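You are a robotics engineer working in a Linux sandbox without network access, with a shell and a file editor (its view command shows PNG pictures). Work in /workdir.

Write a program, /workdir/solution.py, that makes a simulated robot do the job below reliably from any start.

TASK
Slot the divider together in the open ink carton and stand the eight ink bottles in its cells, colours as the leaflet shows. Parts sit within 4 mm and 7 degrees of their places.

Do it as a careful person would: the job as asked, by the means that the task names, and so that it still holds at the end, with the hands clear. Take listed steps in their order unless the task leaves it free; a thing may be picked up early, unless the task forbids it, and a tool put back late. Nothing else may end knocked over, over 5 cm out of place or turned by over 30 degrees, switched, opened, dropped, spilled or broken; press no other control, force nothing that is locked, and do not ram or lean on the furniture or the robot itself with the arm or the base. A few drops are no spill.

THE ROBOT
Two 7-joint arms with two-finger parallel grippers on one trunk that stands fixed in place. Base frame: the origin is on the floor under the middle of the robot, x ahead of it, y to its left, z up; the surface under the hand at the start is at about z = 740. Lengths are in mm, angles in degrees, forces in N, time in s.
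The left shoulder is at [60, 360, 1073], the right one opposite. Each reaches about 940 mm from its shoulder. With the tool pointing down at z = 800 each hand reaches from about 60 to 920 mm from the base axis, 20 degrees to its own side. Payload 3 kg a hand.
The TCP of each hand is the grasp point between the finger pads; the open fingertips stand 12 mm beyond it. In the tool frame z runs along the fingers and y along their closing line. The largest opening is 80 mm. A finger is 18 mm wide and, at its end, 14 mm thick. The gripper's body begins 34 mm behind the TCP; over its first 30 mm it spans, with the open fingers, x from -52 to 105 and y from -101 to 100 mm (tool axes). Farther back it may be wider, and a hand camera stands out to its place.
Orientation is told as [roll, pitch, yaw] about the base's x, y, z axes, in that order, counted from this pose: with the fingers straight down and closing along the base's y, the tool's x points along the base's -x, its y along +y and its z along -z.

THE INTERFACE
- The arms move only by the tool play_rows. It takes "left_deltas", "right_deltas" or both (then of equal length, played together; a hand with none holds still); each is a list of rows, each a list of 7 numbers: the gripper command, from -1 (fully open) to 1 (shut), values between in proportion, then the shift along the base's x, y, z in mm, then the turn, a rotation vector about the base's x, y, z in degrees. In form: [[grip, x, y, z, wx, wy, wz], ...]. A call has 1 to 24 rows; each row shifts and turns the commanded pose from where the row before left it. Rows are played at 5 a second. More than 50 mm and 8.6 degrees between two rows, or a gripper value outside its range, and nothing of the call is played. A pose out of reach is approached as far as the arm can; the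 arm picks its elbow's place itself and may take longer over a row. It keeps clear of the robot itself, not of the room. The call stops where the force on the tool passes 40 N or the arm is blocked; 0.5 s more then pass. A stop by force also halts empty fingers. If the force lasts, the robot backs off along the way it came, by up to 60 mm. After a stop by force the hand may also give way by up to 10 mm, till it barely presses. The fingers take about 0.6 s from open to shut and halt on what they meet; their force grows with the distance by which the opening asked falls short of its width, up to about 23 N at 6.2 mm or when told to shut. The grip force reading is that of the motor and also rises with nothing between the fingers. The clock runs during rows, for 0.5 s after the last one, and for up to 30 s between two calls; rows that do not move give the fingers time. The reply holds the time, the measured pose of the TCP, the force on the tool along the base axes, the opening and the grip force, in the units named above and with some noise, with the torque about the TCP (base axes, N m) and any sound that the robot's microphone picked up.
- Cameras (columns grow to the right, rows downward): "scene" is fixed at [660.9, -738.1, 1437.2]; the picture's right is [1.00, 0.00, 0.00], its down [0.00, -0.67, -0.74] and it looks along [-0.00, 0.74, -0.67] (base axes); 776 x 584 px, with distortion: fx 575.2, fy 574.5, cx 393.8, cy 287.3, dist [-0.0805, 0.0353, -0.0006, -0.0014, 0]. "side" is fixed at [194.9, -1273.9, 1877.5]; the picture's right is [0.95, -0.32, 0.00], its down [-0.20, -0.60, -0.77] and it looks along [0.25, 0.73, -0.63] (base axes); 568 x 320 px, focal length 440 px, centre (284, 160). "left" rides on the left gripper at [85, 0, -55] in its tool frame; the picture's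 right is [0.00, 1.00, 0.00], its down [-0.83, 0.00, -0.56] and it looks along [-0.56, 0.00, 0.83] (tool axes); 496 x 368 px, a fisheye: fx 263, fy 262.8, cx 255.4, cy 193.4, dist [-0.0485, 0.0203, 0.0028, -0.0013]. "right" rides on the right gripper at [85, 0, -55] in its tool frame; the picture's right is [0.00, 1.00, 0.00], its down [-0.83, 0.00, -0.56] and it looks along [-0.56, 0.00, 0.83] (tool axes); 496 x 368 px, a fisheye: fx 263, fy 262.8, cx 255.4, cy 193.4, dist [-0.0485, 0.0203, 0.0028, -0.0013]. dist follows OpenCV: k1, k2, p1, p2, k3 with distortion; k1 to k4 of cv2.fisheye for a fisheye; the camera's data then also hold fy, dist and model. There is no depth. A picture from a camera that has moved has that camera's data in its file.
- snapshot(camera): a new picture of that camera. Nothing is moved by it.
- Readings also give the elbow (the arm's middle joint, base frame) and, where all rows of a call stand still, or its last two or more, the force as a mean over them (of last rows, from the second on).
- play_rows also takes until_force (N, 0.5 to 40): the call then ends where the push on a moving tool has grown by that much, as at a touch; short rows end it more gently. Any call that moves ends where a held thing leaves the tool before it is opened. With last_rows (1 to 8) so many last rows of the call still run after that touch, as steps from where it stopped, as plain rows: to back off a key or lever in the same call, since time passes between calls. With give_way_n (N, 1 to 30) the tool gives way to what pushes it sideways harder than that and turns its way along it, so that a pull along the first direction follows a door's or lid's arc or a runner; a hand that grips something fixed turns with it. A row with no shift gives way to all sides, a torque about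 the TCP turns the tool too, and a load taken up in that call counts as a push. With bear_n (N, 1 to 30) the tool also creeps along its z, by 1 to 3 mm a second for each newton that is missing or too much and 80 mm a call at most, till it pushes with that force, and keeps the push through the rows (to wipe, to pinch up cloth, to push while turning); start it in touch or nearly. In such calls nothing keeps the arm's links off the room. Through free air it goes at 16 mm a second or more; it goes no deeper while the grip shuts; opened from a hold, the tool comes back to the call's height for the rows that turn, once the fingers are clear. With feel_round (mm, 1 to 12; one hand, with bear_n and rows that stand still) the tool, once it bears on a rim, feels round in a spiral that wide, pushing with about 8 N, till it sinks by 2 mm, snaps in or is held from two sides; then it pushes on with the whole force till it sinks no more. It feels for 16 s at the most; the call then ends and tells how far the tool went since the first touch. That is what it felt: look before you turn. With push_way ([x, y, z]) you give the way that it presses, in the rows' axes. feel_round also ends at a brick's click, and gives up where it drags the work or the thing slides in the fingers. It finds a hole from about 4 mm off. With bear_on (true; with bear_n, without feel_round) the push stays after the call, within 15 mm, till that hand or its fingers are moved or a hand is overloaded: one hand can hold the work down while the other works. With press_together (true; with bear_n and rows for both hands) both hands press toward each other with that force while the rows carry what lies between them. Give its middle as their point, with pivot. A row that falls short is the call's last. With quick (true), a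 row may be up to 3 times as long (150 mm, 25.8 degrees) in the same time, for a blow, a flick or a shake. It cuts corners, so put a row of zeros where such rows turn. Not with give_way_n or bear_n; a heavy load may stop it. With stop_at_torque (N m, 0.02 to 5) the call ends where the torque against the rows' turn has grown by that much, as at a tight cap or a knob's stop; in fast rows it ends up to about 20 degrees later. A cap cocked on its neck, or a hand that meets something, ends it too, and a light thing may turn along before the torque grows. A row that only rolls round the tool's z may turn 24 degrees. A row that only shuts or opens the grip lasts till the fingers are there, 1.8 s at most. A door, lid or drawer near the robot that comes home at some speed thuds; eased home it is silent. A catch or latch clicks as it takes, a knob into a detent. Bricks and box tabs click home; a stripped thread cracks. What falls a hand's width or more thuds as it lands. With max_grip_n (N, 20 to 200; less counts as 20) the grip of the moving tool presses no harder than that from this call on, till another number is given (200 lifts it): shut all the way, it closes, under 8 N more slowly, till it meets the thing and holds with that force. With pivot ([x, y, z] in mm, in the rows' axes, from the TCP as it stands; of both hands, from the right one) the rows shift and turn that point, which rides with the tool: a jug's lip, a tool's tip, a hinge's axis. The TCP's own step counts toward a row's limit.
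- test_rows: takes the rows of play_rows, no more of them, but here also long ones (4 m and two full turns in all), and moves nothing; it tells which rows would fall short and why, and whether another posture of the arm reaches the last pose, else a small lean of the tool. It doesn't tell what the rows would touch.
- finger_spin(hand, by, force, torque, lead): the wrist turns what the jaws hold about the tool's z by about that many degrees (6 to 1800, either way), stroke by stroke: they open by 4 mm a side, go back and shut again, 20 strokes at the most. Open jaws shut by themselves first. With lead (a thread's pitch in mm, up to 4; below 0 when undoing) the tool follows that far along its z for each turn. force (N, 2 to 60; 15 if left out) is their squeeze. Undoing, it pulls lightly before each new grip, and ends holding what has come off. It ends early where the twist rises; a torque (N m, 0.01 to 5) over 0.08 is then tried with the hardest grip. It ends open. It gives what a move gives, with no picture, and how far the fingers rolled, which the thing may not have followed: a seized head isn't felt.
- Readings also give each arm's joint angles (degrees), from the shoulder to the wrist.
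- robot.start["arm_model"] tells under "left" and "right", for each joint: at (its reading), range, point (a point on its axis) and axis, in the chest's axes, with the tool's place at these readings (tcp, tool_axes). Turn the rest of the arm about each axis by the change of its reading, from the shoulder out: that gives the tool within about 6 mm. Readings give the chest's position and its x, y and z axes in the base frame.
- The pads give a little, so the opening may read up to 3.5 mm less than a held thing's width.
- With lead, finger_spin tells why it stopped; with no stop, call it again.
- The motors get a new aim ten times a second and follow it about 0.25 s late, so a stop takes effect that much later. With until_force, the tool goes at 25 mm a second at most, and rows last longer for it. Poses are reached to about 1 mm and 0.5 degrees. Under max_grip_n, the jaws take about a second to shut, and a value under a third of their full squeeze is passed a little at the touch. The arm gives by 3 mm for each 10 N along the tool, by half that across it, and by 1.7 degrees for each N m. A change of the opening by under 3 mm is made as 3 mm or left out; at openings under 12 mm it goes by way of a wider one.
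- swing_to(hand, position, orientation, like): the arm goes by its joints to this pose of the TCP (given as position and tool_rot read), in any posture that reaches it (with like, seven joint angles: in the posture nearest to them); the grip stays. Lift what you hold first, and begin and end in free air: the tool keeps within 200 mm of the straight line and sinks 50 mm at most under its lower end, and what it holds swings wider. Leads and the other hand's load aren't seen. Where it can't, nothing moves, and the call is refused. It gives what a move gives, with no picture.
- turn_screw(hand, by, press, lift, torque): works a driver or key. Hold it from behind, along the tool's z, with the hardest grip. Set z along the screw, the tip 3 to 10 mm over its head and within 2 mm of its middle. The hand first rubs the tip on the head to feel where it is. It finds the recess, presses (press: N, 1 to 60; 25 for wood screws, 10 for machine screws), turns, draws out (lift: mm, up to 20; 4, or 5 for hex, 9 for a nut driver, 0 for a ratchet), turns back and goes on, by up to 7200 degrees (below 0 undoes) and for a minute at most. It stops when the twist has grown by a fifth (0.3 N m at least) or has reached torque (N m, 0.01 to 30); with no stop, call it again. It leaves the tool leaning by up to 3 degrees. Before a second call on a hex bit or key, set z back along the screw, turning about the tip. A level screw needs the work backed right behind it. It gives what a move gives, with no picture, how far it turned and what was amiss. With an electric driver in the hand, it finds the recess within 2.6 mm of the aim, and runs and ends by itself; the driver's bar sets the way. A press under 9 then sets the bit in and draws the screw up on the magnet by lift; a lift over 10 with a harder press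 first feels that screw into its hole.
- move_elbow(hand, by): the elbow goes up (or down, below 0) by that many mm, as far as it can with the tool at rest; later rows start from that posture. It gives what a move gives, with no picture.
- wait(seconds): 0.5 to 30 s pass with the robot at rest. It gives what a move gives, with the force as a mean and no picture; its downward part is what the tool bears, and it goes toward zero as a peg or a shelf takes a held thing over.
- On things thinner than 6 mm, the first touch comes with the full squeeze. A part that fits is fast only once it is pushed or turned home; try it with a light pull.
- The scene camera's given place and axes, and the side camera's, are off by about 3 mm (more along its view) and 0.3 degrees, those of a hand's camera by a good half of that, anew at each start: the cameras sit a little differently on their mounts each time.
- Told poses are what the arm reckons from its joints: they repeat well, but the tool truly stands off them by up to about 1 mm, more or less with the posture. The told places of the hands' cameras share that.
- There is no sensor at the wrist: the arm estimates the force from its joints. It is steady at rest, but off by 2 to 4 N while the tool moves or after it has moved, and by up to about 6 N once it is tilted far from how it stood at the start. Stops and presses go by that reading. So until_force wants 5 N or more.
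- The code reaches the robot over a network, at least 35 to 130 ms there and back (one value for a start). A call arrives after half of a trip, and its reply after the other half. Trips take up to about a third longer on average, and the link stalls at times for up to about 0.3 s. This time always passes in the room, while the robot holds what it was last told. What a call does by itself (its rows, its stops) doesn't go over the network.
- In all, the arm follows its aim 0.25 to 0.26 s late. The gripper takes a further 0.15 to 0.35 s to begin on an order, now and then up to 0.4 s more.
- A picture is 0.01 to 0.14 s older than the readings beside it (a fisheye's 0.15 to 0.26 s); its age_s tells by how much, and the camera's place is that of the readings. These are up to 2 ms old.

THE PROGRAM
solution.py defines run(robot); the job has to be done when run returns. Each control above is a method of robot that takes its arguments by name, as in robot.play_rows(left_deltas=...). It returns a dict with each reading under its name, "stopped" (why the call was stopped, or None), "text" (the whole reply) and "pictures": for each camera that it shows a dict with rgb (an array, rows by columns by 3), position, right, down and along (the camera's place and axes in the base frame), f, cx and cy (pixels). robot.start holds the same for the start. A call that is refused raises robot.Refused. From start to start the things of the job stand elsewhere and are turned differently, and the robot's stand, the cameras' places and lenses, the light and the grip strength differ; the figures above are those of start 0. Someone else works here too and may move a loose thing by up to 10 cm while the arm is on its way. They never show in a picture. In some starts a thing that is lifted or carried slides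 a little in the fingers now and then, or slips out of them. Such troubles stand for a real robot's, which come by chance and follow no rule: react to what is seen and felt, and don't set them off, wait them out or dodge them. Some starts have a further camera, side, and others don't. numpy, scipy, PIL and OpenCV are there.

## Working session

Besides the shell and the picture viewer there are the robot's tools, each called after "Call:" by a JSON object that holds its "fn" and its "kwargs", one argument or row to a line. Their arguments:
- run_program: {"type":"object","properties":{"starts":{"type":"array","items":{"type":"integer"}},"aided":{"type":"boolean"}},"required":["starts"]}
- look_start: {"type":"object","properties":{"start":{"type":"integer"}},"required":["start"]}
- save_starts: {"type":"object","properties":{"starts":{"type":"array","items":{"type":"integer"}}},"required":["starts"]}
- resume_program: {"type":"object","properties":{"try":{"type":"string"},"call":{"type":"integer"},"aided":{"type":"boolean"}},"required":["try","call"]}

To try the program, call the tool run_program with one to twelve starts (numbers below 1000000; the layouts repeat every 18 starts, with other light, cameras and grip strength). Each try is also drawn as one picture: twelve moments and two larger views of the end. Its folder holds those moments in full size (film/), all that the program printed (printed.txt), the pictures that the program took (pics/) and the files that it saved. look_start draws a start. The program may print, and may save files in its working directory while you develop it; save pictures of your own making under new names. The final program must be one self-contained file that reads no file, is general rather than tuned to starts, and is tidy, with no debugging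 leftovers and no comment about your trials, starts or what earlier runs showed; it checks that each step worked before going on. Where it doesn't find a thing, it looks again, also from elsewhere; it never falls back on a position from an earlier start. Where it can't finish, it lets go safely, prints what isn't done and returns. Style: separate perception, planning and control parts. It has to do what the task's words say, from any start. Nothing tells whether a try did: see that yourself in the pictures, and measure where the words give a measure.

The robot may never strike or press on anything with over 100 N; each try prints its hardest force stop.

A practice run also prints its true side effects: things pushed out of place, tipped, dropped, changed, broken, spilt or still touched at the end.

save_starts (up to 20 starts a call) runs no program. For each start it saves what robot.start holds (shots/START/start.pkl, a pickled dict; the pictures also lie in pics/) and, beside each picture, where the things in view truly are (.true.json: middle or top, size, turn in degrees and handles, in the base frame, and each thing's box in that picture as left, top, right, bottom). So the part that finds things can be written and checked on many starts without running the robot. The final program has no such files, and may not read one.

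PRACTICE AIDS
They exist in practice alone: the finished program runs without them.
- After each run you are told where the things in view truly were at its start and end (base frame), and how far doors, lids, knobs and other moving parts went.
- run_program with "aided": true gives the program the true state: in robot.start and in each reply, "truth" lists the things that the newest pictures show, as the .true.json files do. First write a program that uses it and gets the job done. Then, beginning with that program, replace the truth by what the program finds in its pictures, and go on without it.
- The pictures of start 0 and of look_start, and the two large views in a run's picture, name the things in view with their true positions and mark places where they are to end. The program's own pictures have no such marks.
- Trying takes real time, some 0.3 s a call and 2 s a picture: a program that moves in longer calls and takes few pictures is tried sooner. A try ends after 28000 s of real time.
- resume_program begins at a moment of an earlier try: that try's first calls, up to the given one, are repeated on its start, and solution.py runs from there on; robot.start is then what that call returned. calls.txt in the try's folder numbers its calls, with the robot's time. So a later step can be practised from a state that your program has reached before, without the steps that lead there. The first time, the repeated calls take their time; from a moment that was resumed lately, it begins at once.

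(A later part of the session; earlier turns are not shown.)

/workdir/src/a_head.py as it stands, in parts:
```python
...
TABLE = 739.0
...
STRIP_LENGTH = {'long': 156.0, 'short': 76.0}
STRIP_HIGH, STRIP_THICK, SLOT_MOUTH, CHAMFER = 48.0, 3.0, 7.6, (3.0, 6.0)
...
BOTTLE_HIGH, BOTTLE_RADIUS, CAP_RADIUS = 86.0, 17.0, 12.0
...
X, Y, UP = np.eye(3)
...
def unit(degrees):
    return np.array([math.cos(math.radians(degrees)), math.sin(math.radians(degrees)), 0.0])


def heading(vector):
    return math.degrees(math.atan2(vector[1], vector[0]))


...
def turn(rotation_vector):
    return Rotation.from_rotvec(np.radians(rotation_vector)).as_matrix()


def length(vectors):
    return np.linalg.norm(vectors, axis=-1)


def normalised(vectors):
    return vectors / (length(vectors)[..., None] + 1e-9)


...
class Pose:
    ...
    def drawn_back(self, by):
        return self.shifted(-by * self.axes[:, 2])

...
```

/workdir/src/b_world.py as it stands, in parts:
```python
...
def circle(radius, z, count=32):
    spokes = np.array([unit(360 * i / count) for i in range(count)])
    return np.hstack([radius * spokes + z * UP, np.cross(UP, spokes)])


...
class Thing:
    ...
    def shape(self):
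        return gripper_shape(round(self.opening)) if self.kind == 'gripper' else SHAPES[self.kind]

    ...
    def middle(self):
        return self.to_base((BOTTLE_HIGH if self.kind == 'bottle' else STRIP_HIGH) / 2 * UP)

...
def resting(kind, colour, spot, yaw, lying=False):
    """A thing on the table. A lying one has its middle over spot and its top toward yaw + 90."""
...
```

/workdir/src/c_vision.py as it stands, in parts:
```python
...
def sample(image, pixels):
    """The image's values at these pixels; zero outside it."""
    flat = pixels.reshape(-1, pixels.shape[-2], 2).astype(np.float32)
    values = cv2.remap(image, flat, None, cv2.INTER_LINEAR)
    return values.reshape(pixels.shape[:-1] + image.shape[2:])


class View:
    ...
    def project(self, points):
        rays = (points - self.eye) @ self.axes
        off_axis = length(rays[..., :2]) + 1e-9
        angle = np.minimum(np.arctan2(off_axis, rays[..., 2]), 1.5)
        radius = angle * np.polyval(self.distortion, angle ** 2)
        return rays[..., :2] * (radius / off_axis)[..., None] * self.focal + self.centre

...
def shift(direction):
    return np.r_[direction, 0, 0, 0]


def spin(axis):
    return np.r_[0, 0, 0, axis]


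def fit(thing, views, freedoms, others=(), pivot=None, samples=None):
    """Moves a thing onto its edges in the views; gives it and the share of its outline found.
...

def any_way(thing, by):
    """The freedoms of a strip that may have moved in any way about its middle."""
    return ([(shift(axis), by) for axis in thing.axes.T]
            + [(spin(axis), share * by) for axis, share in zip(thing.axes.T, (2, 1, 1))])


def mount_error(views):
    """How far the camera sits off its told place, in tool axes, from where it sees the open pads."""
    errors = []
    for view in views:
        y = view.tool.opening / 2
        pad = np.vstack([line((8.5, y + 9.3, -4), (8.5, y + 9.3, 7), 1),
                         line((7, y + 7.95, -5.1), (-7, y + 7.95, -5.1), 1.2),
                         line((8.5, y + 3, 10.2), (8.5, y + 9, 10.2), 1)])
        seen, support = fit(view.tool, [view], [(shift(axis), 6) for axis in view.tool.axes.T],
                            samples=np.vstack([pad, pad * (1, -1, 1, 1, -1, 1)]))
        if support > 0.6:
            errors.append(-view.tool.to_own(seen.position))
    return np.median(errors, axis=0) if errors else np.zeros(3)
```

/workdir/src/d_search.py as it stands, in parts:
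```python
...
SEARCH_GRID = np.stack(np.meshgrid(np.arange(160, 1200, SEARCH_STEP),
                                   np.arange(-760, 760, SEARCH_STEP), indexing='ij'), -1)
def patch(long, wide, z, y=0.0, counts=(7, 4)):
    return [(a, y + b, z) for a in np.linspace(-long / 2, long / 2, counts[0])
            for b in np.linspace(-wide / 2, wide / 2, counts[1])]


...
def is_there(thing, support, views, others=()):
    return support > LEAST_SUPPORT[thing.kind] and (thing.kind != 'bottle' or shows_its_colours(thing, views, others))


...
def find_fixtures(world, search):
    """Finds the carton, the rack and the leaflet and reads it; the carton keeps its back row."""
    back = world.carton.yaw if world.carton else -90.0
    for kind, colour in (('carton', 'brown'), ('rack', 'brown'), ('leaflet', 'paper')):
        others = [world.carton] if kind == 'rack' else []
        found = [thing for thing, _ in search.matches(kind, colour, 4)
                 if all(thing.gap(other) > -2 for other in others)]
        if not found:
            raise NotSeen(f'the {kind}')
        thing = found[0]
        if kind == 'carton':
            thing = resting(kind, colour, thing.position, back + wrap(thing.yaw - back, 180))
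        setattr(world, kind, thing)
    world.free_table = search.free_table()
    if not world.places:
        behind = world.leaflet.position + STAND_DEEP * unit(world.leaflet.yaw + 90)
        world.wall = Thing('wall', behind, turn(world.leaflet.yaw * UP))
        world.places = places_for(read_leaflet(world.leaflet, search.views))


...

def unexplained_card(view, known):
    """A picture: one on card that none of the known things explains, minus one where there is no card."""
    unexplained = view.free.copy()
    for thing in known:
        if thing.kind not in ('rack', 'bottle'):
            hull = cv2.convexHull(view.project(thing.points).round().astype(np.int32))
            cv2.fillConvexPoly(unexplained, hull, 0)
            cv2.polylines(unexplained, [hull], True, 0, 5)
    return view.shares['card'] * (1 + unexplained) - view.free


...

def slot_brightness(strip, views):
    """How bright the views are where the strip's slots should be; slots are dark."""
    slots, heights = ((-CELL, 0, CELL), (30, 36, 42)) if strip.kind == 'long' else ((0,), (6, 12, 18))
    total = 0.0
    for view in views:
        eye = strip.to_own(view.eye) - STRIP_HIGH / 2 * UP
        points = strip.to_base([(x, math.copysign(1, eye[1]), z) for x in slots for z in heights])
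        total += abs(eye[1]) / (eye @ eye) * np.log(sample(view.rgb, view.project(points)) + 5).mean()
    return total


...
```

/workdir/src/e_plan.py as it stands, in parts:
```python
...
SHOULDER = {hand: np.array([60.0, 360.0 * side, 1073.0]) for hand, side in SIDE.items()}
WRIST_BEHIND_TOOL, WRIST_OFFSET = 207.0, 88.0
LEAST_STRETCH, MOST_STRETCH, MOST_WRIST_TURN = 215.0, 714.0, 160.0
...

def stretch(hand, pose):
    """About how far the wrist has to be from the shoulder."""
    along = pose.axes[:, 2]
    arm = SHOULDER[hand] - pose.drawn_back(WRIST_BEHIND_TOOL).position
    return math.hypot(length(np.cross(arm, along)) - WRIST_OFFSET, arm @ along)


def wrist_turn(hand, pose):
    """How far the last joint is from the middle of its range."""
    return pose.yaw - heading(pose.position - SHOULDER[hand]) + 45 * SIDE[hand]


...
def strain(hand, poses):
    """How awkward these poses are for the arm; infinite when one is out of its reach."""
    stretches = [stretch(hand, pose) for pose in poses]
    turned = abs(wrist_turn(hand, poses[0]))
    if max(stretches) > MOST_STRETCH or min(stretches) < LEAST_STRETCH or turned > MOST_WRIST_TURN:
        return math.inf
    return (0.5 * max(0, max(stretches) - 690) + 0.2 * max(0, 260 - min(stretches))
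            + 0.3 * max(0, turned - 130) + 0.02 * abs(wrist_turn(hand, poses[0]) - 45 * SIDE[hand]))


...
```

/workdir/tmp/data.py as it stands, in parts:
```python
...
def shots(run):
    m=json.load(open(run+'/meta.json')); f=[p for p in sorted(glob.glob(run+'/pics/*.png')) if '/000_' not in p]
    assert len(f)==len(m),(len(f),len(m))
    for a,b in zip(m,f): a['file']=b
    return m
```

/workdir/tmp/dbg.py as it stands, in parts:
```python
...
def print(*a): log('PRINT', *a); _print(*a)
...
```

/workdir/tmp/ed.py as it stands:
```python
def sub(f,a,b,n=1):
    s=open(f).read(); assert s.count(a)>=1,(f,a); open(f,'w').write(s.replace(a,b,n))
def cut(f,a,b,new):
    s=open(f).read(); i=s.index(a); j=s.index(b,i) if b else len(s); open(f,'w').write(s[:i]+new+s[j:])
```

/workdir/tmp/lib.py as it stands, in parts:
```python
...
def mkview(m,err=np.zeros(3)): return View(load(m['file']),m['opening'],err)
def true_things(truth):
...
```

Call:
{"fn": "resume_program", "kwargs": {
  "try": "024_start4",
  "call": 273
}}

```text
start 4: the program ran to its end; ended at 394 s after 0 calls; force stops 0; side effects: ink black0 is still touched; picture: runs/025_start4/film.png
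truly, at the start (base frame, mm): open ink carton middle [719.0, 61.0, 767.0], turned 86.0 degrees; long divider strip middle [599.0, 218.0, 772.0], turned -93.0 degrees; short divider strip middle [450.0, 225.0, 772.0], turned -93.0 degrees; short divider strip middle [499.0, 222.0, 772.0], turned -93.0 degrees; short divider strip middle [549.0, 220.0, 772.0], turned -93.0 degrees; black stencil ink bottle middle [478.0, -72.0, 783.0], turned 38.0 degrees; black stencil ink bottle middle [625.0, -147.0, 783.0], turned -1.0 degrees; blue stencil ink bottle middle [593.0, -270.0, 783.0], turned -79.0 degrees; blue stencil ink bottle middle [802.0, -373.0, 783.0], turned 150.0 degrees; red stencil ink bottle middle [627.0, -44.0, 783.0], turned 3.0 degrees; red stencil ink bottle middle [708.0, -292.0, 783.0], turned -34.0 degrees; green stencil ink bottle middle [538.0, -516.0, 783.0], turned 111.0 degrees; green stencil ink bottle middle [422.0, -255.0, 783.0], turned -80.0 degrees; strip rack middle [524.0, 221.0, 751.0], turned -93.0 degrees; ink pack leaflet middle [908.0, -3.0, 873.0], turned -90.0 degrees
truly, at the end (base frame, mm): open ink carton middle [721.0, 64.0, 767.0], turned 86.0 degrees; long divider strip middle [721.0, 64.0, 768.0], turned -94.0 degrees; short divider strip middle [721.0, 64.0, 768.0], turned -4.0 degrees; short divider strip middle [723.0, 104.0, 768.0], turned -3.0 degrees; short divider strip middle [718.0, 25.0, 768.0], turned -3.0 degrees; black stencil ink bottle middle [512.0, 39.0, 832.0], turned -13.0 degrees; black stencil ink bottle middle [625.0, -147.0, 783.0], turned -1.0 degrees; blue stencil ink bottle middle [593.0, -270.0, 783.0], turned -79.0 degrees; blue stencil ink bottle middle [740.0, 43.0, 787.0], turned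 -139.0 degrees; red stencil ink bottle middle [742.0, 81.0, 787.0], turned -45.0 degrees; red stencil ink bottle middle [708.0, -292.0, 783.0], turned -34.0 degrees; green stencil ink bottle middle [538.0, -516.0, 783.0], turned 111.0 degrees; green stencil ink bottle middle [744.0, 123.0, 787.0], turned -37.0 degrees; strip rack middle [521.0, 221.0, 751.0], turned -93.0 degrees; ink pack leaflet middle [908.0, -3.0, 873.0], turned -90.0 degrees
time: 394.1 | left_position: [401.0, 559.3, 1039.3] | left_tool_rot: [0.2, -0.1, 20.1] | left_wrist_force: [-0.5, -2.3, 1.6] | left_ft_torque: [0.18, 0.12, 0.06] | left_opening: 79.6 | left_grasp_force: 0.1 | left_joint angles: [-3.3, -27.4, -26.0, 148.7, -14.2, 57.0, 1.2] | left_elbow: [-22.1, 391.8, 1388.0] | right_position: [509.7, 37.9, 874.8] | right_tool_rot: [0.1, -45.9, 44.7] | right_wrist_force: [2.7, -1.6, -1.1] | right_ft_torque: [0.18, 0.06, 0.15] | right_opening: 22.8 | right_grasp_force: 41.2 | right_joint angles: [29.9, 29.1, 11.3, 138.4, 0.4, -32.7, -7.7] | right_elbow: [246.0, -234.0, 1310.2] | right hand out of reach, approached as far as the arm can: row 1 (row 1: joint 6 at its end (1 is at the shoulder);
[509.7, 37.9, 874.8] [0.1, -45.9, 44.7] [29.9, 29.1, 11.3, 138.4, 0.4, -32.7, -7.7]
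```

```bash
cd /workdir; PYTHONPATH=tmp python3 - <<'E'
from ed import *
f='src/e_plan.py'
cut(f,"def stretch(","def wrist_turn(",'''def wrist(hand, pose):
    """About where the wrist has to be, from the shoulder."""
    along, arm = pose.axes[:, 2], pose.drawn_back(WRIST_BEHIND_TOOL).position - SHOULDER[hand]
    return arm - WRIST_OFFSET * normalised(arm - (arm @ along) * along)


def stretch(hand, pose):
    return length(wrist(hand, pose))


def wrist_bend(hand, pose):
    """About how much more steeply the tool points down than the forearm does."""
    arm = wrist(hand, pose)
    reach, along = length(arm), pose.axes[:, 2]
    elbow = math.acos(min(1.0, (reach ** 2 + FOREARM ** 2 - UPPER_ARM ** 2) / (2 * FOREARM * reach)))
    return math.degrees(math.atan2(-along[2], along @ unit(heading(arm))) + math.asin(arm[2] / reach) - elbow)


''')
sub(f,"WRIST_BEHIND_TOOL, WRIST_OFFSET = 207.0, 88.0","UPPER_ARM, FOREARM, WRIST_BEHIND_TOOL, WRIST_OFFSET = 327.0, 393.0, 207.0, 88.0")
sub(f,"""0.2 * max(0, 260 - min(stretches))
""","""0.2 * max(0, 260 - min(stretches))
            + max(0, 5 - wrist_bend(hand, poses[0]))
""")
f='src/d_search.py'
cut(f,"def unexplained_card(","def slot_brightness(",'''def unexplained(view, colour, known):
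    """A picture: one on this colour where no known thing explains it, minus one on other colours."""
    free = view.free.copy()
    for thing in known:
        if thing.colour in (colour, 'paper'):
            hull = cv2.convexHull(view.project(thing.points).round().astype(np.int32))
            cv2.fillConvexPoly(free, hull, 0)
            cv2.polylines(free, [hull], True, 0, 5)
    return view.shares[colour] * (1 + free) - view.free


def card_spots(views, known):
    """The spots of the table over which the most unexplained card is seen."""
    pictures, amount = [unexplained(view, 'card', known) for view in views], 0.0
    for z in (2, 12, 23, 35, 48, 62):
        points = np.dstack([SEARCH_GRID, np.full(SEARCH_GRID.shape[:2], TABLE + z)])
        pixels = [view.project(points) for view in views]
        seen = sum(sample(view.free, at) for view, at in zip(views, pixels))
        amount += (sum(map(sample, pictures, pixels)) / (seen + 1)).clip(0) ** 2
    amount = ndimage.gaussian_filter(amount, 4)
    tops = (amount == ndimage.maximum_filter(amount, 15)) & (amount > 0.005)
    return SEARCH_GRID[tops][np.argsort(-amount[tops])]


def best_rated(rate, points, around, spread, turns):
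    """The middles and axes, the best first, that a random search finds for a thing with these points."""
    random = np.random.default_rng(0)

    def rated(middles, axes):
        offsets = points @ axes.transpose(0, 2, 1)
        middles = middles + (TABLE + 3 - middles[:, 2:] - offsets[..., 2].min(1, keepdims=True)).clip(0) * UP
        return middles, axes, rate(middles[:, None] + offsets, axes)

    found = rated(around + random.normal(0, spread, (4000, 3)), Rotation.random(4000, random).as_matrix())
    found = [column[np.argsort(-found[2])[:32]] for column in found]
    for size in np.geomspace(10, 0.7, 30):
        middles, axes = (np.repeat(column, 12, axis=0) for column in found[:2])
        twists = size * random.normal(0, 1, (len(axes), 6)) * random.uniform(0, 1, (len(axes), 1))
        twists[::12] = 0
        tried = rated(middles + twists[:, :3], axes @ turn(twists[:, 3:] * turns))
        best = tried[2].reshape(-1, 12).argmax(1) + np.arange(0, len(axes), 12)
        found = [column[best] for column in tried]
    return [entry[:2] for entry in sorted(zip(*found), key=lambda entry: -entry[2])]


def distinct(things, axis):
    """The first few of these things that differ in their places or in the line of this axis."""
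    kept = []
    for thing in things:
        if all(length(thing.middle - other.middle) > 4 or abs(thing.axes[:, axis] @ other.axes[:, axis]) < 0.98
               for other in kept):
            kept.append(thing)
    return kept[:6]


def covering_strips(kind, spot, views, known):
    """The poses near spot, however tilted, in which a strip covers the most unexplained card."""
    end = STRIP_LENGTH[kind] / 2
    face = np.array(patch(2 * end - 4, STRIP_HIGH - 4, 0, counts=(round(end / 4), 6)))[:, [0, 2, 1]]
    pictures = [unexplained(view, 'card', known) for view in views]

    def cover(points, axes):
        total = 0.0
        for view, picture in zip(views, pictures):
            rays = points.mean(1) - view.eye
            area = (np.abs((normalised(rays) * axes[:, :, 1]).sum(1)) + 0.06) / length(rays)
            total += area * sample(picture, view.project(points)).mean(1)
        return total

    poses = best_rated(cover, face, np.array([*spot, TABLE + 25]), 15, (2.5, 60 / end, 60 / end))
    return distinct([Thing(kind, middle - STRIP_HIGH / 2 * axes[:, 2], axes) for middle, axes in poses], 1)


def caught_bottles(colour, holder, views, known):
    """Bottles that have come to rest on or against holder in any pose, each with its support."""
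    inked = np.vstack([circle(radius, z, 6)[:, :3] for radius, z in ((14, 46), (14, 55), (9, 72), (9, 82))])
    label = np.vstack([circle(10, z, 4)[:, :3] for z in (20, 30)])
    pictures = [(unexplained(view, colour, known), view.shares['paper']) for view in views]

    def cover(points, _):
        pixels = [np.split(view.project(points), [len(inked)], axis=1) for view in views]
        return sum(sample(picture, at).sum(1) for pair in zip(pictures, pixels) for picture, at in zip(*pair))

    half = BOTTLE_HIGH / 2 * UP
    poses = best_rated(cover, np.vstack([inked, label]) - half, holder.position + 55 * UP, (50, 50, 20), (1.5, 1.5, 0))
    guesses = distinct([Thing('bottle', middle - axes @ half, axes, colour) for middle, axes in poses], 2)
    found = [fit(guess, views, any_way(guess, 4), known, guess.middle) for guess in guesses]
    return [pair for pair in found if is_there(*pair, views, known)]


''')
sub(f,"""    for kind, colour in (('carton', 'brown'), ('rack', 'brown'), ('leaflet', 'paper')):
""","""    for kind, colour in (('carton', 'brown'), ('rack', 'brown'), ('leaflet', 'paper')):
""")
sub(f,"thing = resting(kind, colour, thing.position, back","thing = resting(kind, 'card', thing.position, back")
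f='src/c_vision.py'
cut(f,"def any_way(","def mount_error(",'''def any_way(thing, by):
    """The freedoms of a part that may have moved in any way about its middle."""
    shares = (1.5, 1.5, 0) if thing.kind == 'bottle' else (2, 1, 1)
    return ([(shift(axis), by) for axis in thing.axes.T]
            + [(spin(axis), share * by) for axis, share in zip(thing.axes.T, shares)])


''')
E
cat > tmp/ev27.py <<'E'
from lib import *
import time
for st in sys.argv[1:]:
    m=shots(f'/workdir/runs/024_start{st}')
    err={h:mount_error([mkview(x) for x in m[:6] if x['cam']==h]) for h in ('left','right')}
    for i,x in enumerate(m):
        if 'drop' not in x: continue
        col,n=x['drop']; V=[mkview(y,err[y['cam']]) for y in m[n:i+1]]
        tr={(t['name'],tuple(t['centre'])):t for y in m[n:i+1] for t in y['truth']}.values()
        T=true_things(tr); carton=[t for t in T if t.kind=='carton'][0]
        odd=[t for t in tr if col in t['name'] and t['tilt']>10 and t['centre'][2]>762]
        known=[t for t in T if t.kind=='leaflet' or t.tilt_true<10]
        t0=time.time(); f=caught_bottles(col,carton,V,known)
        f=[p for p in sorted(f,key=lambda p:-p[1]) if not any(map(p[0].overlaps,known))]
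        B=[t for t in tr if col in t['name']]
        print(st,col,len(V),'ODD' if odd else '','%.1fs'%(time.time()-t0),[(round(float(s),2),np.round(t.middle-min(B,key=lambda b:length(t.middle-b['centre']))['centre'],1).tolist(),round(math.degrees(math.acos(t.axes[2,2])))) for t,s in f[:2]],[t['tilt'] for t in odd])
E
cd tmp; python3 ev27.py 8 11 1 5 & python3 ev27.py 16 2 4; wait
```

```text
16 blue 3  0.7s [] []
16 black 3  0.8s [(0.44, [-336.4, -4.6, -7.1], 87)] []
16 blue 3  0.8s [(0.75, [0.4, 2.5, -2.0], 90), (0.51, [4.8, 5.8, -1.5], 99)] []
16 black 3 ODD 0.9s [(0.54, [-0.3, 0.7, -1.9], 84), (0.54, [-0.3, 0.7, -1.9], 84)] [84]
2 black 3  0.7s [] []
2 green 3  0.6s [] []
2 red 3  0.7s [] []
4 black 3  0.4s [] []
4 blue 3  0.8s [] []
4 black 3  0.8s [] []
4 green 3  0.8s [] []
8 black 3 ODD 0.9s [] [51]
8 green 3  0.7s [] []
8 red 3  0.9s [] []
11 blue 3  0.8s [] []
11 black 3  0.8s [(0.62, [0.8, 0.4, -1.0], 93)] []
11 blue 3  0.7s [] []
11 black 3 ODD 0.8s [(0.65, [0.8, 0.3, -1.5], 95)] [94]
1 blue 3  0.6s [] []
1 black 3  0.7s [(0.67, [0.7, -0.6, -0.4], 90), (0.67, [0.7, -0.5, -0.4], 90)] []
1 blue 3  0.7s [] []
1 black 3  0.8s [] []
5 red 3  0.5s [(0.76, [-0.2, -1.0, -1.0], 91)] []
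5 blue 3  0.4s [] []
5 black 3  0.4s [] []
5 blue 3  0.5s [(0.7, [-0.1, 0.6, -2.6], 90), (0.57, [-1.0, -0.2, -0.2], 93)] []
```

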